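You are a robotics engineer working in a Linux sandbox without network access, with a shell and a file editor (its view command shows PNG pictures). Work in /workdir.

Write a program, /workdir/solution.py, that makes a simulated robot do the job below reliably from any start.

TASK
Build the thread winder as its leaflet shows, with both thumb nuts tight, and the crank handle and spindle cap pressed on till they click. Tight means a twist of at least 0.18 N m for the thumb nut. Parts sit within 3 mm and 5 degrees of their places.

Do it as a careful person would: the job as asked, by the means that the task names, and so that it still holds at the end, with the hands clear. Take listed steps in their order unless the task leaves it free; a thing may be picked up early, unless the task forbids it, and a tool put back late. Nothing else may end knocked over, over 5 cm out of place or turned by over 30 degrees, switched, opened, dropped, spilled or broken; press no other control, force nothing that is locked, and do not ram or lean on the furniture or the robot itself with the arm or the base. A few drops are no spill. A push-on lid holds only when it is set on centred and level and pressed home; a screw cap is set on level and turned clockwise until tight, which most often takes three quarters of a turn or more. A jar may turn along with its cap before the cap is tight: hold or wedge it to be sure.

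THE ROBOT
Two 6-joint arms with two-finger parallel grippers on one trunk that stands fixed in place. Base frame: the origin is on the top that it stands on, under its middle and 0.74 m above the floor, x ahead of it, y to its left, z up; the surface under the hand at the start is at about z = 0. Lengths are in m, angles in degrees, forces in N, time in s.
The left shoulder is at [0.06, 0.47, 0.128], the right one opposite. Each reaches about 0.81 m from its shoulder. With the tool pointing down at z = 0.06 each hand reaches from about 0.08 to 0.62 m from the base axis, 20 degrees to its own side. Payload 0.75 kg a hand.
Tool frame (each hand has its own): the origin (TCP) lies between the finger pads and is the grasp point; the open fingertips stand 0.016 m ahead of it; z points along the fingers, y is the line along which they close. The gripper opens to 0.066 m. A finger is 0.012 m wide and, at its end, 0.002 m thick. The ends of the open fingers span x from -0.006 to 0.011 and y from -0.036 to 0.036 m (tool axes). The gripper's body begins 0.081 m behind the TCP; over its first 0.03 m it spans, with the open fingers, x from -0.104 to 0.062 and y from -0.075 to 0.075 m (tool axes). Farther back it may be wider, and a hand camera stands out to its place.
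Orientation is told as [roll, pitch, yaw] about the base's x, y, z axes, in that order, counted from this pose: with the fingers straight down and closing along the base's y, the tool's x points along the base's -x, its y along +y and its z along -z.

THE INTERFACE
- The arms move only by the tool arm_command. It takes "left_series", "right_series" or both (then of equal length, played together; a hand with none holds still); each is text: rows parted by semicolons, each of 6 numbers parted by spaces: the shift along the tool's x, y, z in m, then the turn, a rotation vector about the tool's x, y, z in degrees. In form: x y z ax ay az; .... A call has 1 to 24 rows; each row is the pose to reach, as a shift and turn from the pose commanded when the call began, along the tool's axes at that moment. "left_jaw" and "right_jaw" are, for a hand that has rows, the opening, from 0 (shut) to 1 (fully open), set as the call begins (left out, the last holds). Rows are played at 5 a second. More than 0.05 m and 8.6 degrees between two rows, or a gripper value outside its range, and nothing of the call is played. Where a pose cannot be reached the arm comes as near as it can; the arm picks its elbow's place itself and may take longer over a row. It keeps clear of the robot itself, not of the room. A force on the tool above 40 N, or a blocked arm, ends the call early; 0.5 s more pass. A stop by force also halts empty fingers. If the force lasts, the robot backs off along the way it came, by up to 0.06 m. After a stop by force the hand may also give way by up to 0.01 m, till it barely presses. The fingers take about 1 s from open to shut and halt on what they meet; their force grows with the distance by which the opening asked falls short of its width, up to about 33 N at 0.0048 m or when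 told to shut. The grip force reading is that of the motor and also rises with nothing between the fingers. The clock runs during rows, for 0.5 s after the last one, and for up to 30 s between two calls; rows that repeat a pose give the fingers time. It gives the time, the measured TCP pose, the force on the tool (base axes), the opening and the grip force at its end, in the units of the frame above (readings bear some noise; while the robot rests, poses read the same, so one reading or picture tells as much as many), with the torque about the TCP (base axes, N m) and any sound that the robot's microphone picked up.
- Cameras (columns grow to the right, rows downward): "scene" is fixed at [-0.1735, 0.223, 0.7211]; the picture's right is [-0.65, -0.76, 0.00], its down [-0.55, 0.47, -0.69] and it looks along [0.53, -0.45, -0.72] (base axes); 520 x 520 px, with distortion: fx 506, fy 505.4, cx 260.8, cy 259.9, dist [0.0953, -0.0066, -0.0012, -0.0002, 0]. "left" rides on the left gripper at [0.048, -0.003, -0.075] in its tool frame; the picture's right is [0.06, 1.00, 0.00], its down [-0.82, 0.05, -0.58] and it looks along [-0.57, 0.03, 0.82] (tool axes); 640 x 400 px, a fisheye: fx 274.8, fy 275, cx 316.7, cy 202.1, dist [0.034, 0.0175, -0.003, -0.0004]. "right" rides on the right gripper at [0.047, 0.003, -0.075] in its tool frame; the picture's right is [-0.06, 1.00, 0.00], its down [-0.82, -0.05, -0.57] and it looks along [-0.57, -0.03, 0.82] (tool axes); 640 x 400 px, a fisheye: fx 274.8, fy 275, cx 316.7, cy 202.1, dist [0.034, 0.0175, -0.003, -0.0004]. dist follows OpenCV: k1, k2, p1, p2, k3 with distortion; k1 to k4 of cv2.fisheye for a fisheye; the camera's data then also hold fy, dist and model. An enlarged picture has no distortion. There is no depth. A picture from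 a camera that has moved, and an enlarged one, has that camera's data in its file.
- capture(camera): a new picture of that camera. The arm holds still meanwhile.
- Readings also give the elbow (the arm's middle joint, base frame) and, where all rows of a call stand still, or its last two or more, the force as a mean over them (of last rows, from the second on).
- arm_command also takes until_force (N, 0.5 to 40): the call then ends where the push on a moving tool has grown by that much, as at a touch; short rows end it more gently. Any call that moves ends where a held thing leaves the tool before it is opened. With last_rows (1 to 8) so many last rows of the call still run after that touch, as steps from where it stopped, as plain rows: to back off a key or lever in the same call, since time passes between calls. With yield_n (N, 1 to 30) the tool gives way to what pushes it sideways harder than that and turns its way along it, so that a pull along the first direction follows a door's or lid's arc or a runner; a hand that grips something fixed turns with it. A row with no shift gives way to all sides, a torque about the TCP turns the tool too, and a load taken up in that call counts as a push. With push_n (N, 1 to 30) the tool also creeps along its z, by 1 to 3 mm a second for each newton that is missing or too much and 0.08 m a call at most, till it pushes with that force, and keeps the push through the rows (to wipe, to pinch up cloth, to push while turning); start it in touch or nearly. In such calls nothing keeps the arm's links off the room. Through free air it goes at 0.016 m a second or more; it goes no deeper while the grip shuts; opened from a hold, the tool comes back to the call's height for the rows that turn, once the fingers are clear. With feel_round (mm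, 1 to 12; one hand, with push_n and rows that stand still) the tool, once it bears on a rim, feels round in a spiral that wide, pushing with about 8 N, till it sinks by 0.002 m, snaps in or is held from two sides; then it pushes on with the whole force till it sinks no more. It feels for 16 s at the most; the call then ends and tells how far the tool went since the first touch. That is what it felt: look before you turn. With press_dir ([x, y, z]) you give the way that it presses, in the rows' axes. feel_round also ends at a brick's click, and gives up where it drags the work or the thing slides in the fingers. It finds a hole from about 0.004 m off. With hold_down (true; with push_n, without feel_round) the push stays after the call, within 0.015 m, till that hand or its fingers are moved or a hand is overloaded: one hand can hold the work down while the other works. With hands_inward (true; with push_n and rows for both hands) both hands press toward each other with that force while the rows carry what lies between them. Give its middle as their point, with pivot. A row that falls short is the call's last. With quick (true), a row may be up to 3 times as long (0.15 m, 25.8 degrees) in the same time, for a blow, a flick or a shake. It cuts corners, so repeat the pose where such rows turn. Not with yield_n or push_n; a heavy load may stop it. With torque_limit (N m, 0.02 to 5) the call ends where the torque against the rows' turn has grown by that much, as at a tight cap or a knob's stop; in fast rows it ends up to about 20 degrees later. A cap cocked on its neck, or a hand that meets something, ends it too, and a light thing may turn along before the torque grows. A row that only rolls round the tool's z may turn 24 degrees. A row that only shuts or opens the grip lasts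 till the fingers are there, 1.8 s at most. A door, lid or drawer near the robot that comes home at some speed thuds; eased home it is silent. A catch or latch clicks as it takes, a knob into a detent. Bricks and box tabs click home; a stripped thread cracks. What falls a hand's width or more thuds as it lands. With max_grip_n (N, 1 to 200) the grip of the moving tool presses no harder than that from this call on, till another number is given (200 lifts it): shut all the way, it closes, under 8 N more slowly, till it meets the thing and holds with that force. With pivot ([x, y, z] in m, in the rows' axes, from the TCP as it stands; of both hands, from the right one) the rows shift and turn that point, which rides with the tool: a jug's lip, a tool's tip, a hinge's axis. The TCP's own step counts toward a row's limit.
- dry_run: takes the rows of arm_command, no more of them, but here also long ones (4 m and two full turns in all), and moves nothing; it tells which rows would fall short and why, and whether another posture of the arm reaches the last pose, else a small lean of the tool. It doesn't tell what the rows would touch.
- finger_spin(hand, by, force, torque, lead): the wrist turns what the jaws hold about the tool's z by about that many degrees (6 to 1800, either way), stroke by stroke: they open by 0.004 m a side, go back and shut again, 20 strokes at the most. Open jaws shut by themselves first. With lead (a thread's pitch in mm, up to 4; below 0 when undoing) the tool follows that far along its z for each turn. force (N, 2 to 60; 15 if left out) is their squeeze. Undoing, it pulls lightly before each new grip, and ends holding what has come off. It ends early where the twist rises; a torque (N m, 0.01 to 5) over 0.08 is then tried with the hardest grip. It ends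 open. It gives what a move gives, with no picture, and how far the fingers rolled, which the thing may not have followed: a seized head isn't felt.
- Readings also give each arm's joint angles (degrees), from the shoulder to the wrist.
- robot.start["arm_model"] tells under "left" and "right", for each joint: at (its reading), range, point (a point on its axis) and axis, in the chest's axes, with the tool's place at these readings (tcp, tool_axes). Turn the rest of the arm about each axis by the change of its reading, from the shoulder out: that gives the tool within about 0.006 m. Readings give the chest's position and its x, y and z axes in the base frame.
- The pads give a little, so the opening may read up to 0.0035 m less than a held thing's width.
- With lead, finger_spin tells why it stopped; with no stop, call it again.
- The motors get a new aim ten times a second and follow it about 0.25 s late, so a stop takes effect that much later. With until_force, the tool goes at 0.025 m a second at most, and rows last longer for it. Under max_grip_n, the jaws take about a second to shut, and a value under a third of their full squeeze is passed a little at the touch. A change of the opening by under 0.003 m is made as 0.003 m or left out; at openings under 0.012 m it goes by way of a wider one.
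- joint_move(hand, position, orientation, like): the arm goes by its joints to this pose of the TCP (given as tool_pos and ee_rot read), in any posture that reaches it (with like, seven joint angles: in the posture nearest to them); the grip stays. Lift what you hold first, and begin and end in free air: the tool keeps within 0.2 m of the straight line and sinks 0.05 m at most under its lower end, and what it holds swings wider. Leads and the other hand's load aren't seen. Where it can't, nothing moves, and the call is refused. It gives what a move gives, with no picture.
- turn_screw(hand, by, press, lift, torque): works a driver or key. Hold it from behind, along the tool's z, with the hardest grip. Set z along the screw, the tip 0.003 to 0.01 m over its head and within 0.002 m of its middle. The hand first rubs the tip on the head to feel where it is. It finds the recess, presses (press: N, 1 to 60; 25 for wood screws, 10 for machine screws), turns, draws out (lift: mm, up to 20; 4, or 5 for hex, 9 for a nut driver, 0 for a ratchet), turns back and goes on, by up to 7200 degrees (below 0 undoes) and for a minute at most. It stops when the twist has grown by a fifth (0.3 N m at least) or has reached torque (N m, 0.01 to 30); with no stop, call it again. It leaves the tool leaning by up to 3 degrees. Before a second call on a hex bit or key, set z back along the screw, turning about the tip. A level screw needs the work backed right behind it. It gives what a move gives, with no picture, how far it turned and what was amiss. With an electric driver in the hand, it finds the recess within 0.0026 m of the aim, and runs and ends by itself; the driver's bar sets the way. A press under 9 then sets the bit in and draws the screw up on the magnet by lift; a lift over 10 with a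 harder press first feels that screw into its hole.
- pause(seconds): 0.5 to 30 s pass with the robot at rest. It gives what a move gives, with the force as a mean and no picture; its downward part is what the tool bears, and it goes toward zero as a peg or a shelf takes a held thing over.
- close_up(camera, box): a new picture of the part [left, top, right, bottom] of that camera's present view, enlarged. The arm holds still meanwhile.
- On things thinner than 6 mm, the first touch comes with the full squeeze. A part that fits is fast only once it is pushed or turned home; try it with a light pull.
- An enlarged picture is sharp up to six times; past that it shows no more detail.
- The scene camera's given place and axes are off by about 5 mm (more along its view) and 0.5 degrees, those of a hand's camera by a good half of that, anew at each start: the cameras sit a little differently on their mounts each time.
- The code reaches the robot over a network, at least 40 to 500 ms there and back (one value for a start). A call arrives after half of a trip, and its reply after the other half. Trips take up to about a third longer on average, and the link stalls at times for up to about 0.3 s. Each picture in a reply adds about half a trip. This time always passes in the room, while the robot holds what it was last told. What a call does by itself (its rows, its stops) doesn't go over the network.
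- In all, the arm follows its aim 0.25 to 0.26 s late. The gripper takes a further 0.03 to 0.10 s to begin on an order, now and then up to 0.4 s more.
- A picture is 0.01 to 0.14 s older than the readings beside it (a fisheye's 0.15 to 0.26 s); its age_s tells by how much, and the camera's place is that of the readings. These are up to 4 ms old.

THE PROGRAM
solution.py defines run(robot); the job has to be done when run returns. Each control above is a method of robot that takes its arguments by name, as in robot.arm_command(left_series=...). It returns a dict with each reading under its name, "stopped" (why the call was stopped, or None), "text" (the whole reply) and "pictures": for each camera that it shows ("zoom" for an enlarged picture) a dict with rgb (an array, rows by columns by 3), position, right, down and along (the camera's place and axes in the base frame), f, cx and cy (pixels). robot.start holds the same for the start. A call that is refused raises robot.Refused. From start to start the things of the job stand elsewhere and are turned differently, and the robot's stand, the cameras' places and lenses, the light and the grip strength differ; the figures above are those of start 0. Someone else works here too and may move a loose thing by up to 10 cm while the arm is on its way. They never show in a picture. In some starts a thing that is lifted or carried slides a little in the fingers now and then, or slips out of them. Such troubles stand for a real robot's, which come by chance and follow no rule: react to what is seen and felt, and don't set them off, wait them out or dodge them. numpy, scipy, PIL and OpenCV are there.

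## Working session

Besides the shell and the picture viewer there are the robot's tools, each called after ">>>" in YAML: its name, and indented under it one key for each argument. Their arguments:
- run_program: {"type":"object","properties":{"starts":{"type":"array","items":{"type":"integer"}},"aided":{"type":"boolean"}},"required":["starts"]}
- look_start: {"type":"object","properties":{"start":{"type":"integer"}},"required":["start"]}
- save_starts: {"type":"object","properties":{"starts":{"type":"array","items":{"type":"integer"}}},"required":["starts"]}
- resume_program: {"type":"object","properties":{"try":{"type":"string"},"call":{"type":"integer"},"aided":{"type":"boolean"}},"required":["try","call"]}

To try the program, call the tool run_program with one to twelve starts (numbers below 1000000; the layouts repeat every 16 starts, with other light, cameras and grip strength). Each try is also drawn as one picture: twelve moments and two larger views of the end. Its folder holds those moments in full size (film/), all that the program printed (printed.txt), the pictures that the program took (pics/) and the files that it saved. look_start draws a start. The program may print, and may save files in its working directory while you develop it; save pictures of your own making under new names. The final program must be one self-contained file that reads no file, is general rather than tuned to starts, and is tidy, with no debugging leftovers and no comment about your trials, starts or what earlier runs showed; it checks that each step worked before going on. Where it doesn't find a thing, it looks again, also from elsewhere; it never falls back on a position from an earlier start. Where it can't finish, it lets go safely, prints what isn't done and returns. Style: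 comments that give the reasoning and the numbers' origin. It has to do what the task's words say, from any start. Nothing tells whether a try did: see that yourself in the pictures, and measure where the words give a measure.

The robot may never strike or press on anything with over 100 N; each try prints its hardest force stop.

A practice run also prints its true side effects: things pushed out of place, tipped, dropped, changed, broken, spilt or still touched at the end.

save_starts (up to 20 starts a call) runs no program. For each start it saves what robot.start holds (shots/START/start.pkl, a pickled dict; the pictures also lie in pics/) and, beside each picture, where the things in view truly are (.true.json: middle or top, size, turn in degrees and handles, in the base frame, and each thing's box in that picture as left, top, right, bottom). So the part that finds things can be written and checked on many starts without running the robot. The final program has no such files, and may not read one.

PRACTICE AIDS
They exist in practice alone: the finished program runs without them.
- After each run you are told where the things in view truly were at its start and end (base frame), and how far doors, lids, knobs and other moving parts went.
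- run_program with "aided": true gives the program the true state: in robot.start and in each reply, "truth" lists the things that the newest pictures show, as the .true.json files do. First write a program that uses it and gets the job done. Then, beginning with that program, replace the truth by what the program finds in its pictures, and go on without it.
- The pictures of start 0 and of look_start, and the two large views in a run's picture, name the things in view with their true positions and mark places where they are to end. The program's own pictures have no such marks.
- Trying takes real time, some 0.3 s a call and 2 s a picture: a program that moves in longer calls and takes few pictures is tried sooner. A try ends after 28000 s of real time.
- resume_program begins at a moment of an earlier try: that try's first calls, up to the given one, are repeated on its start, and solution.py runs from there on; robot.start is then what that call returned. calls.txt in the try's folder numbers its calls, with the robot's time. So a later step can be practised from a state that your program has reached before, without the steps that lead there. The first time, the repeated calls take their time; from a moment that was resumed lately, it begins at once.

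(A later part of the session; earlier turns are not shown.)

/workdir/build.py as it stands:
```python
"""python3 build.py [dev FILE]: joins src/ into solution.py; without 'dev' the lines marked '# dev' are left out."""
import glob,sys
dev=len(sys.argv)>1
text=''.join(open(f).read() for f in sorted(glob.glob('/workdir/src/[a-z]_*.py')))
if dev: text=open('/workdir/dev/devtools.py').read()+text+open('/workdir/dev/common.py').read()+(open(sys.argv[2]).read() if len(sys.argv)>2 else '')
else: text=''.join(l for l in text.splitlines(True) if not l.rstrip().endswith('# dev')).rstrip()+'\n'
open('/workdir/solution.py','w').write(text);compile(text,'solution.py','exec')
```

```bash
cd /workdir; sed -n 1,330p src/h_build.py
```

```text
# ---------------------------------------------------------------- the job

class Place:
    """Where a part goes: on which host, where its underside ends and first meets the pin, and at what turn.

    snug is where it first fits closely; proud is how far it stays over its seat until it is fastened.
    """

    def __init__(self, name, host, xy, seat, entry, yaw=None, snug=None, proud=0.0):
        self.kind, self.host, self.xy, self.seat, self.entry = KINDS[name], host, xy, seat, entry
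        self.snug, self.proud = snug or entry, proud
        self.yaw = None if yaw is None else yaw * DEG
        self.thing, self.end = None, self.yaw or 0.0  # the part, once it is on or over its pin, and its turn
        self.sits, self.clicked, self.turned = False, False, 0
        self.highest = proud + 5  # seen from above, a seated part measures up to 3.5 too high


def on_pin(name, seat, yaw=None, pin=None, proud=0.0):
    x, y, _, tip = PINS[pin or name]
    return Place(name, "base", (x, y), seat, tip, yaw, proud=proud)


def leaflet_steps():
    """The gears' turns put a tooth of the white gear into a gap on either side."""
    return [on_pin("red gear", 17.8, 7.5), on_pin("green gear", 17.8, 15), on_pin("white gear", 17.8, 0),
            on_pin("sleeve", 16, pin="stud A"), on_pin("sleeve", 16, pin="stud B"),
            Place("bridge", "base", (-39.55, 0.35), 33.1, 116.8, 0, snug=58.8),
            on_pin("thumb nut", 40.6, pin="stud A", proud=5.6), on_pin("thumb nut", 40.6, pin="stud B", proud=5.6),
            Place("core", "green gear", (0, 0), 26, 99), Place("crank", "red gear", (0, 0), 41, 52, 0, proud=2.0),
            Place("cap", "green gear", (0, 0), 89.5, 99, proud=2.0),
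            on_pin("tension disc", 16), on_pin("tension disc", 25), on_pin("thread guide", 16, 0), on_pin("spool", 16)]


NUDGES = [(0, 0, 0), (0, 0, 0), (1, 0, 1), (-1, 0, -1), (0, 1, 1), (0, -1, -1)]
FINGERS, WIDE = [190, 90, 450, 350], [140, 0, 500, 360]  # parts of the picture: the fingers, and all that is sharp
# From this height the open fingers leave a strip of table free that is 210 wide; the strips cover the arm's reach.
LOOKOUTS = [(270, -220, 270, 15), (330, -220, 250, -10), (270, -35, 235, 10), (270, -420, 270, 15), (280, -560, 270, 10)]
# Turned and shifted, so that the fingers and the tall parts hide other places.
MORE_LOOKOUTS = [(280, -520, 260, 10, -50), (300, -360, 260, 10, 50), (300, -140, 260, 10, -50), (250, -60, 250, 0, 50)]


class Builder:
    def __init__(self, robot):
        self.hand, self.things, self.misses = Hand(robot), [], []
        self.held = None  # the thing in the fingers; with it go its grasp, its pose in the tool and its home
        self.grasp = self.hold = self.home = None

    def named(self, name):
        return [thing for thing in self.things if thing.kind.name == name]

    @property
    def base(self):
        return self.named("base")[0]

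    def others(self, thing=None):
        return [other for other in self.things if other is not thing and other is not self.held]

    def seat(self, place, yaw):
        """The part's pose in its place; the yaw counts from the base's x."""
        host = self.named(place.host)[0].pose
        return host @ flat(*place.xy, place.seat, yaw - yaw_of(inv(self.base.pose) @ host))

    # ---- looking

    def screens(self, thing, views):
        """The solids that may stand between the camera and the thing."""
        points = thing.bulk()[::3, :3]
        return [solid for other in self.things if other is not thing for solid in other.solids()
                if any(hidden(points, view.pose[:3, 3], solid, 6).any() for view in views)]

    def fit(self, thing, views, doubt, least=0.45, guesses=()):
        """The thing's pose. A true fit matches 0.6 to 0.9 of the edges; with less, it is sought more widely."""
        screens, best = self.screens(thing, views), Fit(None)
        for pose, wider in [(thing.pose, 1), (thing.pose, 4)] + [(guess, 2) for guess in guesses]:
            fit = locate(thing.kind.shape, pose, views, doubt * wider, screens, tries=1 + wider)
            if fit.share > best.share + 0.1:
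                best = fit
                log("    fit", thing.kind.name, wider, "share %.2f n %d" % (fit.share, fit.count), "moved", vec(inv(thing.pose) @ fit.pose), "sd", np.sqrt(np.diag(inv(fit.information / 8 + np.diag(doubt ** -2)))) / np.repeat([1, DEG], 3))  # dev
            if best.share > 0.6:
                break
        snap(thing.kind.name, views, [(thing.kind.shape, thing.pose if best.pose is None else best.pose, screens)])  # dev
        if best.share < least:
            self.misses.append(Thing(thing.kind, thing.pose))
            raise Trouble(f"the {thing.kind.name} is not where it should be")
        return best.pose

    def measure(self, thing, views, doubt, least):
        """Fits the thing at any turn; of the turns that look alike, the one nearest to its old turn is kept."""
        kind, before = thing.kind, thing.pose
        if 0 < kind.period < 2 * np.pi:
            thing.pose = identify(kind, before, views, self.screens(thing, views), doubt[0], 0.5).pose
        pose = self.fit(thing, views, doubt, least)
        turn = yaw_of(inv(before) @ pose)
        thing.pose = pose @ flat(yaw=(wrap(turn, kind.period) if kind.period else 0) - turn)

    def shift_base(self, pose):
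        change = pose @ inv(self.base.pose)
        for thing in self.things:
            if thing.fitted:
                thing.pose = change @ thing.pose

    def find_base(self, views, shift, tilt):
        """The best fit at the likeliest patches; glare can take the base's colour away."""
        kind = KINDS["base"]
        found = patches(kind, views, 0.25)[:2] + patches(kind, views, 0.25, any_colour=True)[:1]
        fits = [identify(kind, pose, views, (), shift, tilt) for _, pose in found]
        log("  base", np.array([f.share for f in fits]))  # dev
        return max(fits, key=lambda fit: fit.share, default=Fit(None))

    def find_mount(self):
        """The camera sits up to 12 mm off its stated place; the fingers, whose shape is known, tell where."""
        hand, calibration = self.hand, self.hand.calibration
        for lookout in LOOKOUTS:
            hand.swing(posed(*lookout))
            view = hand.look(FINGERS)[0]
            view.pose, view.fingers = calibration.mount, []
            fit = locate(finger_shape(hand.gap), np.eye(4), [view], spread(4.5, 0.7, 0.7), enough=0.9, tries=5)
            log("  fingers", fit.share, vec(fit.pose))  # dev
            if fit.share > 0.82:  # a true fit matches over 0.93 of the edges, a false one under 0.7
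                calibration.mount = calibration.finger_mount = inv(fit.pose) @ calibration.mount
                return
        raise Trouble("the hand's camera does not show the fingers")

    def calibrate(self):
        """Finds the base, and calibrates the arm on views of it from all sides."""
        hand, calibration = self.hand, self.hand.calibration
        self.find_mount()
        for lookout in LOOKOUTS + MORE_LOOKOUTS:
            hand.swing(posed(*lookout))
            views = hand.look(None)
            fit = self.find_base(views, 8, 3)
            if fit.share > 0.63:  # a true fit matches over 0.75, one with the ends swapped under 0.56
                break
        else:
            raise Trouble("the base is nowhere to be seen")
        calibration.bases.append(fit.pose)
        calibration.add(hand.read, views[0].pose, fit)
        x, y = calibration.bases[-1][:2, 3]
        for lookout in ((x - 20, y, 150), (x, y + 50, 150, 0, -90), (x, y - 50, 150, 0, 90), (x, y + 60, 150, 20, -60),
                        (x + 20, y - 200, 270, 15)):
            hand.swing(posed(*lookout))
            views = hand.look(None)
            fit = locate(KINDS["base"].shape, calibration.bases[-1], views, spread(6, 2, 2), tries=4)
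            log("  calib share %.2f" % fit.share, vec(inv(calibration.bases[-1]) @ fit.pose))  # dev
            if fit.share > 0.55:
                calibration.add(hand.read, views[0].pose, fit)
        if len(calibration.sightings) < 4:
            raise Trouble("too few views of the base could be used")
        self.things = [Thing(KINDS["base"], calibration.bases[-1], True)]
        log("  offsets", calibration.offsets / DEG, "mount", vec(inv(calibration.finger_mount) @ calibration.mount))  # dev

    def survey(self, thorough=False):
        """Finds the base and all loose things anew; what is missing is sought from further lookouts, then by shape alone."""
        hand, views = self.hand, []
        for lookouts in [LOOKOUTS + MORE_LOOKOUTS] if thorough else [LOOKOUTS, MORE_LOOKOUTS]:
            for pose in [posed(*lookout) for lookout in lookouts]:
                if hand.reach(pose) is not None:
                    self.travel(pose, 66, 150 * (hand.pose[2, 3] < 200))
                    views += hand.look(WIDE)
            try:
                self.shift_base(self.fit(self.base, views, spread(2, 0.1, 1, 1)))
            except Trouble:
                fit = self.find_base(views, 2.5, 0.3)
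                if fit.share > 0.35:
                    self.shift_base(fit.pose)
            known = [thing for thing in self.things if thing.fitted or not thing.kind.count]
            self.things = recognise(views, known, self.misses)
            missing = [kind.name for kind in KINDS.values() if len(self.named(kind.name)) < kind.count]
            log("  survey: missing", missing, [(t.kind.name, *t.pose[:2, 3].round().tolist()) for t in self.things if not t.fitted])  # dev
            if not missing:
                return
        self.things = recognise(views, self.things, self.misses, any_colour=True)

    # ---- moving

    def load(self):
        return [moved(solid, self.hold) for solid in self.held.kind.shape.solids] if self.held else []

    def check_hold(self):
        slidelog(self)  # dev
        if self.held and self.hand.gap < self.grasp.grip.width - 5:
            lost, self.held = self.held, None
            self.things.remove(lost)
            raise Trouble(f"the {lost.kind.name} slipped out of the fingers")

    def travel(self, goal, gap=None, rise=0):
        """Takes the tool to the pose, over whatever is in the way."""
        hand = self.hand
        joints = hand.reach(goal)
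        if joints is None:
            raise Trouble("a pose is out of reach")
        if not hand.aim_known:
            hand.swing(hand.kinematics.forward(hand.aim)[0])
        way = route(hand, Room(hand, self.others(), max(hand.gap, gap or 0), self.load()), joints, rise)
        # The arm trails its aim; a corner that is given twice is not cut.
        arrived = hand.follow([way[0], way[0], way[1], way[1], way[2]], **({"right_jaw": gap / 66} if gap else {}))
        self.check_hold()
        if not arrived:
            raise Trouble("the arm was stopped on its way")

    # ---- taking a part

    def choose(self, thing, place):
        """The grasp, and the part's turn in its place, that leave the most room at both ends."""
        kind, others = thing.kind, self.others(thing)
        best = (-70, None, None)
        for grip in kind.grips:
            taking, leaving = Room(self.hand, others, grip.opening), Room(self.hand, others, grip.width + 8)
            turns = np.arange(0, 360, grip.across) * DEG
            ends = turns if place.yaw is None else place.yaw + np.arange(0, 2 * np.pi, kind.period)
            if place.thing:  # on its pin it is turned no farther than it has to be
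                now = yaw_of(inv(self.base.pose) @ thing.pose)
                ends = [min(ends, key=lambda end: abs(wrap(end - now)))]
            for pitch in (0, 8, -8, 15, -15, 22, -22, 30, -30, 38, -38, 45):
                cost, known = 0.25 * abs(pitch) + grip.cost, {}
                if best[0] > 13 - cost:
                    break
                for turn in turns:
                    grasp = Grasp(kind, grip, turn, pitch * DEG)
                    first = grasp.ease(taking, thing.pose, 0)
                    for end in ends if first - cost > best[0] - 1 else ():
                        key = round(wrap(turn + end) / (5 * DEG))
                        if key not in known:
                            known[key] = grasp.ease(leaving, self.seat(place, end), place.entry - place.seat + 14)
                        score = min(first, known[key]) + 0.05 * (first + known[key] - 28) - cost
                        if score > best[0]:
                            best = (score, grasp, end)
                            note = (kind.grips.index(grip), pitch, turn / DEG, end / DEG, first, known[key])  # dev
        if best[1] is None:
            raise Trouble(f"the {kind.name} is out of reach")
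        log("  choose", kind.name, "score %.1f" % best[0], "grip,pitch,turn,end,src,dst", np.array(note), "at", thing.pose[:3, 3])  # dev
        self.note = note  # dev
        return best[1:]

    def approach(self, thing, place):
        """Hovers over the part and measures it; if it lies otherwise than was thought, the grasp is chosen anew."""
        hand, kind = self.hand, thing.kind
        for _ in range(3):
            grasp, end = self.choose(thing, place)
            planned = thing.pose @ grasp.tool
            self.travel(backed(planned, grasp.hover), grasp.grip.opening)
            views = hand.look(hand.box(thing.bulk()[:, :3]))
            self.measure(thing, views, spread(3, 0.5, 3 * bool(kind.period), 2), 0.5)
            change = untwist(inv(planned) @ thing.pose @ grasp.tool)
            if norm(change[:3]) < 7 and norm(change[3:]) < 8 * DEG:
                break
        return grasp, end

    def close_on(self, thing, grasp):
        """Shuts the fingers on the part and gives its pose in the tool."""
        hand, goal = self.hand, thing.pose @ grasp.tool
        hand.line(backed(goal, grasp.hover))
        if hand.settle(goal, [(0, 0, 10)], 1.0, 8) > 3:
            hand.line(backed(goal, grasp.hover), learn=False)
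            raise Trouble(f"the fingers do not get at the {thing.kind.name}")
        hand.jaws(0)
        log("  gripped", hand.gap, hand.reply["right_grasp_force"])  # dev
        if abs(hand.gap - grasp.grip.width + 1.2) > 3:  # the pads give by 1.2
            raise Trouble(f"the fingers missed the {thing.kind.name}")
        hold = inv(hand.pose) @ thing.pose
        hold[1, 3] -= apply(hold, (grasp.grip.x, 0, 0))[1]  # the fingers have centred it
        return hold

    def let_go(self, gap, back):
        """Opens the fingers and draws them back along the tool, as far as the arm reaches."""
        hand = self.hand
        hand.jaws(gap)
        for pose in [backed(hand.pose, by) for by in np.linspace(back, 0, 6, False)]:
            if hand.reach(pose, hand.joints, DEG / 2) is not None:
                hand.line(pose)
                return

    def pick(self, thing, grasp, lift):
        hand, kind = self.hand, thing.kind
        self.hold = self.close_on(thing, grasp)
        self.held, self.grasp = thing, grasp
        if not thing.fitted:
            self.home = thing.pose
        if kind.name == "bridge" and not thing.fitted and thing.pose[2, 3] > 5 and not self.named("rest"):
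            self.things.append(Thing(KINDS["rest"], thing.pose))
        thing.fitted = False
        slidelog(self)  # dev
        away = hand.reach(lifted(hand.pose, lift), hand.joints)
        hand.line(backed(hand.pose, 25) if away is None else lifted(hand.pose, lift))
        self.check_hold()

    # ---- setting it in its place

    def vantage(self, above, host, entry, tried):
        """A free pose near the one above the place, from which the host's edges fix its entry best.

        The same view would repeat the same error, so poses that were tried come last.
        """
        hand, room = self.hand, Room(self.hand, self.others(), self.hand.gap, self.load())
        start, choices = hand.reach(above), [(9.0, above)]
        if start is None:
            raise Trouble("the place is out of reach")
        axes = rot([0, 0, yaw_of(above @ frame(DOWN))])
        own = finger_shape(hand.gap).solids + self.load()
        around = [solid for thing in self.others(host) if thing.fitted for solid in thing.solids()]
        lever, least = carried(host.pose, entry), min(10, room.at(start) - 1)
        note = None  # dev
        for shift in corners((0, 14, 28, 45), (0, -25, 25), (0, 22, 50)):
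            pose = frame(at=axes @ shift) @ above
            joints = hand.reach(pose, start)
            if joints is None or min(room.at(step) for step in np.linspace(joints, start, 3, False)) < least:
                continue
            hand.lens.pose = pose @ hand.calibration.mount
            points, _, normals = outline(hand.lens, host.kind.shape, host.pose, [moved(solid, pose) for solid in own] + around)
            moves = sensitivity(hand.lens, host.pose, points, normals)
            doubt = lever @ inv(moves.T @ moves / 12 + np.diag(spread(2, 0.5, 1, 1.5) ** -2)) @ lever.T
            # The readings drift by about 0.4 mm over 100 mm of the way back.
            stale = sum(norm((pose - other)[:3, 3]) < 20 for other in tried)
            choices.append((np.sqrt(doubt[0, 0] + doubt[1, 1]) + 0.004 * norm(shift) + 0.4 * stale, pose))
            if choices[-1][0] == min(c[0] for c in choices): note = shift  # dev
        log("    vantage", len(choices), "cost %.2f" % min(c[0] for c in choices), note)  # dev
        return min(choices, key=lambda choice: choice[0])[1]

    def measure_hold(self, views):
        """The part may have slid along the pads, or swung about them."""
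        hand, thing = self.hand, self.held
        thing.pose, pads = hand.pose @ self.hold, hand.pose @ flat(PAD, 0, 10)
        slides = sorted(corners([0], (0, -12, 12, -24, 24, -36, 36), (0, 4, 8, 12, 16, 20, 24, -4)), key=lambda s: abs(s[1]) / 2 + abs(s[2]))
        guesses = [pads @ frame(rot([0, swing * DEG, 0]), (0, 0, slide)) @ inv(pads) @ thing.pose for _, swing, slide in slides[1:]]
        thing.pose = self.fit(thing, views, spread(1, 1.5, 3 * bool(thing.kind.period), 0.8), 0.45, guesses)
        self.hold = inv(hand.pose) @ thing.pose

    def has_slid(self):
        """Whether the part has moved in the fingers; if not, the pose that was measured without load stands."""
        hand, before = self.hand, self.hold
```

```bash
cd /workdir; sed -n 331,600p src/h_build.py; cat dev/common.py
```

```text
        self.held.pose = hand.pose @ before
        self.measure_hold(hand.look(hand.box(self.held.bulk()[:, :3])))
        pads = flat(PAD, 0, 10)
        change = inv(pads) @ self.hold @ inv(before) @ pads
        log("    slid?", self.held.kind.name, vec(change))  # dev
        if norm(change[:3, 3]) > 1.8 or tilt_of(change) > 6 * DEG:
            return True
        self.hold = before
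        return False

    def sight(self, place, end, tried):
        """Measures the part in the fingers and its place, from a little beside that."""
        hand, thing, host = self.hand, self.held, self.named(place.host)[0]
        entry = lifted(self.seat(place, end), place.entry - place.seat)
        tried.append(self.vantage(lifted(entry, 14) @ inv(self.hold), host, entry, tried))
        self.travel(tried[-1])
        thing.pose = hand.pose @ self.hold
        views = hand.look(None, hand.box(np.r_[thing.bulk()[:, :3], [entry[:3, 3]]]))
        self.check_hold()
        self.measure_hold(views[1:])
        self.shift_base(self.fit(self.base, views, spread(2, 0.3, 0.7, 1.5)))
        if host is not self.base:
            host.pose = self.fit(host, views, spread(0.3, 0.7, 2, 0.2), 0.3)

    def insert(self, place, end):
        """Lowers the part in short steps; where it is held up, it is lifted a little and tried a bit aside.

        Every move lands about 0.6 mm off and the pins' chamfers catch 1.5 mm, so now and then one misses.
        Each mm that the tool lags behind presses with about 3 N, and from 12 N on the fingers may slide.
        """
        hand, name = self.hand, place.kind.name
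        seat, until = self.seat(place, end), place.proud - 2
        points = apply(self.hold, [(-100, 0, 0), (100, 0, 0)] if name == "bridge" else [(0, 0, 0)])
        turn = {"bridge": 0.4, "white gear": 3}.get(name, 0) * DEG
        top = height = place.snug - place.seat
        hand.line(lifted(seat, place.entry - place.seat + 12) @ inv(self.hold))
        for x, y, yaw in NUDGES:
            def goal(level):
                return seat @ flat(x, y, level, yaw * turn) @ inv(self.hold)

            free, height = height >= top - 1, height + 3
            hand.settle(goal(height), points, 0.55, 5 if free else 0, free)
            while True:
                height = max(height - 4.5, until)
                hand.line(goal(height), learn=False)
                self.check_hold()
                now = (inv(seat) @ hand.pose @ self.hold)[:3, 3]
                log("    down %.1f" % height, vec(inv(seat) @ hand.pose @ self.hold))  # dev
                aside = now[2] > top - 1 and np.hypot(*(now[:2] - (x, y))) > 2.2
                lag = now[2] - height if now[2] > until + 4.5 else 0
                if lag > 3 and self.has_slid():
                    return False
                if lag > 3.8 or aside:
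                    break
                if height == until:
                    return True
            height = now[2]
        return False

    def draw_off(self, place):
        self.hand.line(lifted(self.seat(place, place.end), place.entry - place.seat + 12) @ inv(self.hold))
        place.thing = None

    def release(self):
        self.held.pose, self.held = self.hand.pose @ self.hold, None
        self.let_go(self.grasp.grip.width + 10, self.grasp.hover)

    def is_down(self, place, end):
        """Whether the part itself went down, and not only the fingers along it."""
        hand, thing = self.hand, self.held
        thing.pose = hand.pose @ self.hold
        self.measure_hold(hand.look(hand.box(thing.bulk()[:, :3])))
        off = inv(self.seat(place, end)) @ thing.pose
        log("  down", vec(off))  # dev
        return off[2, 3] < place.proud + 4

    def inspect(self, place):
        """Measures the part on its pin from where the hand is; gives how far it is over its seat."""
        thing, kind = place.thing, place.kind
        views = self.hand.look(None, self.hand.box(thing.bulk()[:, :3]))
        self.shift_base(self.fit(self.base, views, spread(2, 0.3, 0.7, 1.5)))
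        seat = self.seat(place, yaw_of(inv(self.base.pose) @ thing.pose))
        thing.pose = lifted(seat, (inv(seat) @ thing.pose)[2, 3])
        self.measure(thing, views[1:], spread(0.7, 1, 3 * bool(kind.period), 3), 0.4)
        log("  placed", kind.name, vec(inv(self.seat(place, place.end)) @ thing.pose))  # dev
        off = (inv(seat) @ thing.pose)[:3, 3]
        if off[2] < -4.5 or np.hypot(*off[:2]) > 6:  # the fit has found something else
            raise Trouble(f"the {kind.name} is not on its pin")
        return off[2]

    def set(self, place):
        """Fetches a part and lets it down into its place; one that sits badly there is taken up again."""
        hand, name = self.hand, place.kind.name
        loose = [thing for thing in self.named(name) if not thing.fitted]
        if not (place.thing or loose):
            raise Trouble(f"no {name} is to be seen")
        thing = place.thing or min(loose, key=lambda other: other.pose[0, 3])
        grasp, end = self.approach(thing, place)
        if place.thing and self.inspect(place) < place.highest:
            return
        over = (inv(self.seat(place, end)) @ thing.pose)[2, 3]
        lift, place.thing = place.entry - place.seat - over + 12 if place.thing else 20, None
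        self.pick(thing, grasp, lift)
        tried = []
        for _ in range(4):
            self.sight(place, end, tried)
            place.thing, place.end = thing, end
            if self.insert(place, end) and self.is_down(place, end):
                break
            self.draw_off(place)
        else:
            raise Trouble(f"the {name} does not go on")
        self.release()
        thing.fitted = True
        if self.inspect(place) > place.highest:
            raise Trouble(f"the {name} does not sit right")

    def align(self, place):
        """Turns the part on its pin until it points within 2.5 degrees of the way that the leaflet shows."""
        hand, thing = self.hand, place.thing
        for _ in range(4):
            if abs(wrap(yaw_of(inv(self.seat(place, place.yaw)) @ thing.pose), thing.kind.period)) < 2.5 * DEG:
                return
            grasp, end = self.approach(thing, place)
            self.inspect(place)
            hold = self.close_on(thing, grasp)
            hand.settle(self.seat(place, end) @ inv(hold), [(0, 0, 10)], 0.7, 2, False)
            self.let_go(grasp.grip.width + 10, grasp.hover)
            thing.pose = self.seat(place, end)
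            self.inspect(place)
        raise Trouble(f"the {thing.kind.name} does not point the right way")

    # ---- fastening

    def stroke(self, nut):
        """The tool's poses on the nut, in clockwise steps of 6 degrees, through the longest free stroke."""
        hand, grip = self.hand, nut.kind.grips[0]
        room, rolls = Room(hand, self.others(nut), grip.width + 8), []
        for yaw in np.arange(0, 360, 6) * DEG:
            tool = flat(*nut.pose[:3, 3] - 0.5 * UP) @ Grasp(nut.kind, grip, yaw, 0).tool
            joints = hand.reach(tool)
            if joints is not None and room.at(joints, nut.pose[2, 3] + 4) > 3:
                rolls.append((joints[5], tool))
        rolls.sort(key=lambda roll: roll[0])
        runs = np.split(np.arange(len(rolls)), np.flatnonzero(np.diff([roll for roll, _ in rolls]) > 9 * DEG) + 1)
        run = max(runs, key=len)
        log("  stroke runs", [(round(rolls[r[0]][0] / DEG), round(rolls[r[-1]][0] / DEG)) for r in runs if len(r)])  # dev
        if len(run) < 4:
            raise Trouble("there is no room to turn a thumb nut")
        return [rolls[i][1] for i in run[max(len(run) - 20, 0) // 2:][:20]]

    def tighten(self, place):
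        """Turns the nut stroke by stroke, at the end in single steps, until it is as tight as the fingers can make it.

        Seated, it stiffens by about 0.07 N m a step, till the fingers slide over its corners: at 0.25 to
        0.45 N m, by their strength, which the thread bears. So when five readings lie 0.14 over the wrist's
        friction on average, it gets seven more steps, which take the fingers past one more corner.
        """
        hand, nut, wide = self.hand, place.thing, place.kind.grips[0].width + 8
        nut.pose = self.seat(place, 0)
        stroke, twists, pads = self.stroke(nut), [], [(0, 0, 10)]
        self.travel(lifted(stroke[0], 30), wide)
        while len(twists) < 200:
            level = max(place.proud - place.turned / 360, 0)  # the pitch is 1 mm
            start, poses = lifted(stroke[0], level), [lifted(tool, level - 0.3) for tool in stroke[1:]]
            if twists:
                hand.roll([lifted(tool, level) for tool in stroke[-2::-1]], wide)
            if hand.error(start, pads) > 1.5 and hand.settle(start, pads, 0.9, 3) > 4:
                raise Trouble("the fingers do not get round a thumb nut")
            # It needs six turns; whole strokes end well before that.
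            steps = [poses] if place.turned + 6 * len(poses) < 5.3 * 360 else [[pose] for pose in poses]
            for step in steps:
                if not hand.roll(step, 0 if step is steps[0] else None) or abs(hand.gap - wide + 9) > 3:
                    raise Trouble("the fingers lost a thumb nut")
                place.turned += 6 * len(step)
                twists.append(hand.twist)
                log("    twist %d %.2f gap %.1f" % (place.turned, hand.twist, hand.gap), vec(inv(step[-1]) @ hand.pose))  # dev
                rise = twists - np.median(twists)
                if len(rise) > 20 and rise[-12:-7].mean() > 0.14 and rise[-7:].mean() > 0.07:
                    log("  tight", place.turned)  # dev
                    return self.let_go(wide, 45)
        raise Trouble("a thumb nut does not get tight")

    def press_home(self, place, clicks):
        """Presses on the part's top with the shut fingertips, harder and harder, until it clicks.

        The cap takes about 5 N and may have clicked while it was set on; the crank takes 10 to 12 N.
        """
        hand, room = self.hand, Room(self.hand, self.others(), 0)
        top = flat(*apply(self.seat(place, place.end), (0, 0, 15.2)))
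        tools = [top @ posed(0, 0, 0, 0, yaw) @ flat(-5.5, 0, -16) for yaw in range(0, 360, 15)]
        tool = max(tools, key=lambda tool: room.ease(top[2, 3] + 2, tool, lifted(tool, 20)))
        self.travel(lifted(tool, 15), 0.01)
        hand.settle(lifted(tool, 3), [(5.5, 0, 16)], 0.8)
        for force in (0, 6, 10, 14, 18, 22):
            going = hand.press(tool, force)
            log("    press", force, vec(inv(tool) @ hand.pose), hand.reply["right_contact_force"], extra(hand.reply))  # dev
            if force and hand.clicks > clicks or not going:
                break
        hand.press(tool, 0)
        hand.line(lifted(tool, 45), right_jaw=0.6)
        if hand.clicks == clicks:
            raise Trouble(f"the {place.kind.name} does not click")

    # ---- the whole job

    def put_back(self, place):
        """Sets what the fingers hold down where it came from."""
        if place.thing:
            self.draw_off(place)
        goal = self.home @ inv(self.hold)
        self.travel(lifted(goal, 20))
        self.hand.settle(lifted(goal, 5), [(0, 0, 10)], 1.5, 2)
        self.hand.line(lifted(goal, -0.5), learn=False)
        self.release()

    def recover(self, place):
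        """Gets the hand empty and clear, and takes stock.

        A part that was lost over its pin, or that is not on the table, is sought on the pin.
        """
        hand, kind = self.hand, place.kind
        if self.held:
            self.put_back(place)
        elif hand.pose[2, 3] < 150:
            self.let_go(hand.gap + 10, 45)
        if place.sits:
            return self.survey()
        stuck, place.thing = place.thing, None
        self.things = self.others(stuck)
        lost = stuck and not stuck.fitted
        if not lost:
            self.survey(True)
        if lost or len(self.named(kind.name)) < kind.count:
            seated = Thing(kind, lifted(self.seat(place, place.end), place.proud), True)
            place.thing = stuck if stuck and not lost else seated
            self.things.append(place.thing)

    def mount(self, place):
        name, clicks = place.kind.name, self.hand.clicks
        for attempt in range(5):
            try:
                if attempt:
                    self.recover(place)
                self.hand.forget_aim()
                if not place.sits:
                    self.set(place)
                    place.sits = True
                if name == "thumb nut":
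                    self.tighten(place)
                    if self.inspect(place) > 4.2:  # screwed down it measures about 1.3, just set on about 7
                        raise Trouble("a thumb nut is stiff before it is down")
                if name in ("crank", "cap") and not place.clicked:
                    self.press_home(place, clicks)
                    place.clicked = True
                    self.inspect(place)
                if name in ("crank", "thread guide"):
                    self.align(place)
                return
            except (Trouble, self.hand.robot.Refused) as trouble:
                print(f"{name}: {trouble}")
                log("  TROUBLE", place.kind.name, trouble, "call", self.hand.robot.n)  # dev
        raise Trouble(f"the {name} could not be mounted")

def save(b,robot,places,k):
    st=dict(things=[(t.kind.name,t.pose,t.fitted) for t in b.things],hand={k:v for k,v in b.hand.__dict__.items() if k in('sag','aim','aim_known','clicks')},cal={k:v for k,v in b.hand.calibration.__dict__.items() if k!='kinematics'},start=b.start0,n=robot.n,k=k,
        places=[(b.things.index(p.thing),p.end) if p.thing in b.things else None for p in places])
    st['start']=dict(st['start'],pictures={'right':dict(st['start']['pictures']['right'],rgb=np.zeros((400,640,1),np.uint8))})
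    pickle.dump(st,open('state%s.pkl'%k,'wb'))
    log('=== step',k,places[k].kind.name if k<15 else 'end','call',robot.n,'t',b.hand.reply['time_s'],'cpu %.0f'%time.process_time())
def fresh(robot):
    robot=Counter(robot);b=Builder(robot);b.start0=robot.start
    robot.joint_move(hand='left',position=[0.2,0.4,0.28],orientation=[0,0,0])
    b.calibrate();b.survey()
    return robot,b,leaflet_steps(),0
def resumed(robot,path):
    st=pickle.load(open(path,'rb'));now=robot.start;robot=Counter(robot,st['n']);robot.start=st['start'];b=Builder(robot);b.start0=st['start']
    b.hand.take(now);b.hand.__dict__.update(st['hand']);b.hand.calibration.__dict__.update(st['cal'])
    b.things=[Thing(KINDS[n],T,f) for n,T,f in st['things']];places=leaflet_steps()
    for p,x in zip(places,st['places']):
        if x: p.thing,p.end,p.sits=b.things[x[0]],x[1],True
    return robot,b,places,st['k']
def judge(truth,places):
    if not truth: return 'no truth'
    T=true_things(truth);B=[p for k,p in T if k=='base'][0];out=[]
    for p in places:
        xy=p.xy if p.host=='base' else PINS[p.host][:2]
        z=p.seat+(0 if p.host=='base' else 17.8);c=[inv(B@flat(*xy,z))@q for k,q in T if k==p.kind.name]
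        if not c: out.append(p.kind.name+' unseen');continue
        e=min(c,key=lambda e:norm(e[:3,3]));yaw=0 if p.yaw is None or 'gear' in p.kind.name else wrap(yaw_of(e)-p.yaw,p.kind.period)/DEG
        if norm(e[:3,3])>2.6 or abs(e[2,3])>1.5 or abs(yaw)>2.5: out.append('%s %s yaw %.0f'%(p.kind.name,e[:3,3].round(1),yaw))
    return '; '.join(out) or 'all in place'
def dev_run(robot,resume=None,steps=range(15)):
    import traceback
    robot,b,places,k0=resumed(robot,resume) if resume else fresh(robot)
    robot.builder=b
    try:
        for k in [k for k in steps if k>=k0]:
            save(b,robot,places,k);robot.busy=places[k].kind.name
            b.mount(places[k])
        save(b,robot,places,15)
    except Exception: log(traceback.format_exc());print('failed',traceback.format_exc()[-150:])
    try:
        b.travel(posed(*LOOKOUTS[0]),66,150);b.hand.look(None)
        res=judge(robot.truth,[places[k] for k in steps]);log('JUDGE',res);print(res)
    except Exception: log(traceback.format_exc())
```

```bash
cd /workdir; cat dev/nuts.py; cat dev/stats.py; cat dev/devtools.py; ls runs/049_start141 runs/049_start141/film
```

```text
import glob,re,sys,numpy as np
def nuts(pats):
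    rows=[]
    for f in sorted(sum([glob.glob('/workdir/runs/%s*/log.txt'%p) for p in pats],[])):
        tw=[];new=0;off=None;grip=0
        for l in open(f):
            m=re.match(r'\s*play (\d+) .* off \[(.*?)\]',l)
            if m: new=int(m[1])>2;off=[float(v) for v in m[2].split()]
            m=re.match(r'\s*gripped (\S+) (\S+)',l)
            if m: grip=float(m[2])
            m=re.match(r'\s*twist (\d+) (\S+) gap (\S+) \[(.*)\]',l)
            if m: tw.append((int(m[1]),float(m[2]),off[5],new,float(m[3])))
            elif l.strip().startswith('tight'): rows.append((f.split('/')[-2],np.array(tw),grip));tw=[]
            elif 'TROUBLE' in l: tw=[]
    return rows
if __name__=='__main__':
    rows=nuts(sys.argv[1:]);out=[]
    for n,t,g in rows:
        single=t[t[:,0]>1950];b=np.median(single[:,2]);lag=b-t[:,2]
        out.append((lag[-12:].max(),n,g,t,lag))
    print(np.percentile([o[0] for o in out],[0,5,25,50,75,95,100]))
    out.sort(key=lambda o:o[0])
    for m,n,g,t,lag in out[:10]+out[len(out)//2:][:2]:
        print(n,g,int(t[-1,0]));print('   tw ',' '.join('%s%5.2f'%('|' if k else ' ',v) for v,k in zip(t[-16:,1]-np.median(t[:,1]),t[-16:,3])));print('   lag',' '.join('%s%5.2f'%('|' if k else ' ',v) for v,k in zip(lag[-16:]*0.384,t[-16:,3])))
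import glob,re,numpy as np,pickle,sys
np.set_printoptions(suppress=True,precision=2,linewidth=200)
R={};Dn={};F={}
for d in sorted(sum([glob.glob('runs/%s_*'%a) for a in sys.argv[1:]],[])):
    for blk in open(d+'/log.txt').read().split('=== step ')[1:]:
        k=' '.join(blk.split()[:2])
        for x in re.findall(r'placed [a-z ]*\[(.*?)\]',blk)[:1]: R.setdefault(k,[]).append(np.fromstring(x,sep=' '))
        for x in re.findall(r'\n  down \[(.*?)\]',blk): Dn.setdefault(k,[]).append(np.fromstring(x,sep=' '))
        for n,x in re.findall(r'fit ([a-z ]*?) \d share (\S+)',blk): F.setdefault(n,[]).append(float(x))
for k in R:
    r=np.array(R[k]);d=np.array(Dn[k]);print('%-10s placed z %.1f sd %.1f max %.1f | xy max %.1f tilt max %.1f | down n %d z %.1f max %.1f tilt max %.1f'%(k,r[:,2].mean(),r[:,2].std(),r[:,2].max(),np.hypot(*r[:,:2].T).max(),np.hypot(*r[:,3:5].T).max(),len(d),np.median(d[:,2]),d[:,2].max(),np.hypot(*d[:,3:5].T).max()))
for n in F: print(n,len(F[n]),np.percentile(F[n],[0,2,10,50]))
# development helpers that the built development program gets in front
import sys,pickle,time,os
sys.path.insert(0,'/workdir')
import numpy as np, cv2
np.set_printoptions(suppress=True,linewidth=220,precision=2)
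_LOG=open('log.txt','a');_N=[0]
def log(*a): print(*a,file=_LOG,flush=True)
def vec(T): return untwist(T)*[1,1,1,1/DEG,1/DEG,1/DEG]
def snap(tag,views,items):
    _N[0]+=1;os.makedirs('fits',exist_ok=True)
    for i,view in enumerate(views):
        img=np.ascontiguousarray(view.rgb.copy())
        for it in items:
            P,uv,n=outline(view,it[0],it[1],it[2] if len(it)>2 else ())
            if len(P)==0: continue
            d,c=nearest_edges(view,uv,n,2)
            for u,dd,cc in zip(uv,d,c):
                cv2.circle(img,tuple(int(v) for v in u*16),12,(0,255,0) if abs(dd)<0.8 and cc>0.25 else (255,0,255),-1,cv2.LINE_AA,4)
        cv2.imwrite('fits/%03d_%d_%s.png'%(_N[0],i,tag.replace(' ','_')),img[...,::-1])
    log('    snap',_N[0],tag)
NAMES={'winder base':'base','large red gear':'red gear','white gear':'white gear','green spindle gear':'green gear','bridge plate':'bridge','spacer sleeve':'sleeve','empty yellow core':'core','thread guide':'thread guide','tension disc':'tension disc','teal thread spool':'spool','thumb nut':'thumb nut','crank handle':'crank','spindle cap':'cap'}
def true_things(truth):
    out=[]
    for t in truth:
        if t['name'] not in NAMES: continue
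        k=NAMES[t['name']];T=flat(t['centre'][0]*1000,t['centre'][1]*1000,t['foot_top_z'][0]*1000,t['yaw']*DEG)
        if k=='white gear': T=T@flat(yaw=11.25*DEG)
        if k=='crank': T=T@flat(18.6)
        out.append((k,T))
    return out
class Counter:
    """wraps the robot to count its calls and to log true moves"""
    def __init__(s,robot,n=0): s.__dict__.update(robot=robot,n=n,start=robot.start,Refused=robot.Refused,last={},busy=None,truth=None)
    def __getattr__(s,name):
        f=getattr(s.robot,name)
        def call(**k):
            r=f(**k);s.n+=1
            if r.get('truth'):
                s.truth=r['truth'];groups={}
                for t in r['truth']: groups.setdefault(NAMES.get(t['name'],t['name']),[]).append(np.array(t['centre'])*1000)
                for k_,cs in groups.items():
                    old=s.last.setdefault(k_,[]);free=list(range(len(old)));new=[]
                    for c in cs:
                        near=[i for i in free if norm(c-old[i])<(1.5 if k_=='base' else 4)]
                        if near: free.remove(near[0])
                        else: new.append(c)
                    for c in new:
                        if len(old)<(2 if k_ in('sleeve','thumb nut','tension disc') else 1): old.append(c);continue
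                        if not free: continue
                        i=min(free,key=lambda i:norm(c-old[i]));free.remove(i)
                        if k_!=s.busy or (abs(c[2]-old[i][2])<1.5 and norm(c-old[i])>8 and not s.builder.held): log('  TRUE MOVE',k_,old[i].round(),'->',c.round(),'call',s.n)
                        old[i]=c
            return r
        return call
def extra(reply): return [l for l in reply['text'].split('\n') if not l.startswith(('time_s','left_','right_','chest','right joints allow','truth','stops so far'))]
def slidelog(b):
    t=b.hand.robot.truth
    if not t or not b.held: return
    c=apply(b.hand.pose@b.hold,(0,0,b.held.kind.height/2));T=[x for x in t if NAMES.get(x['name'])==b.held.kind.name]
    if not T: return
    x=min(T,key=lambda x:norm(np.array(x['centre'])*1000-c));d=x['centre'][2]*1000-b.hand.pose[2,3]
    key=(id(b.grasp),);old=b.__dict__.get('_sl')
    if old and old[0]==key and abs(d-old[1])>2.5: log('  SLIDE',b.held.kind.name,'%.1f'%(d-old[1]),'true',x['centre'],x.get('foot_top_z'),'in',sys._getframe(2).f_code.co_name,'call',b.hand.robot.n,'gap',b.hand.gap)
    b._sl=(key,d,b.grasp)
runs/049_start141:
calls.txt
film
film.png
fits
log.txt
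pics
printed.txt
solution.py
state0.pkl
state1.pkl
state10.pkl
state11.pkl
state12.pkl
state13.pkl
state14.pkl
state15.pkl
state2.pkl
state3.pkl
state4.pkl
state5.pkl
state6.pkl
state7.pkl
state8.pkl
state9.pkl

runs/049_start141/film:
00_0s.png
01_54s.png
02_104s.png
03_187s.png
04_291s.png
05_409s.png
06_631s.png
07_831s.png
08_1024s.png
09_1262s.png
10_1478s.png
11_1763s.png
```

```bash
cd /workdir; python3 build.py; grep -n "log(\|snap(\|slidelog\|# dev" solution.py; wc solution.py
```

```text
578:        light = np.log(cv2.GaussianBlur(view.rgb.astype(np.float32), (0, 0), 0.7) + 8)
 1655 10910 84055 solution.py
```

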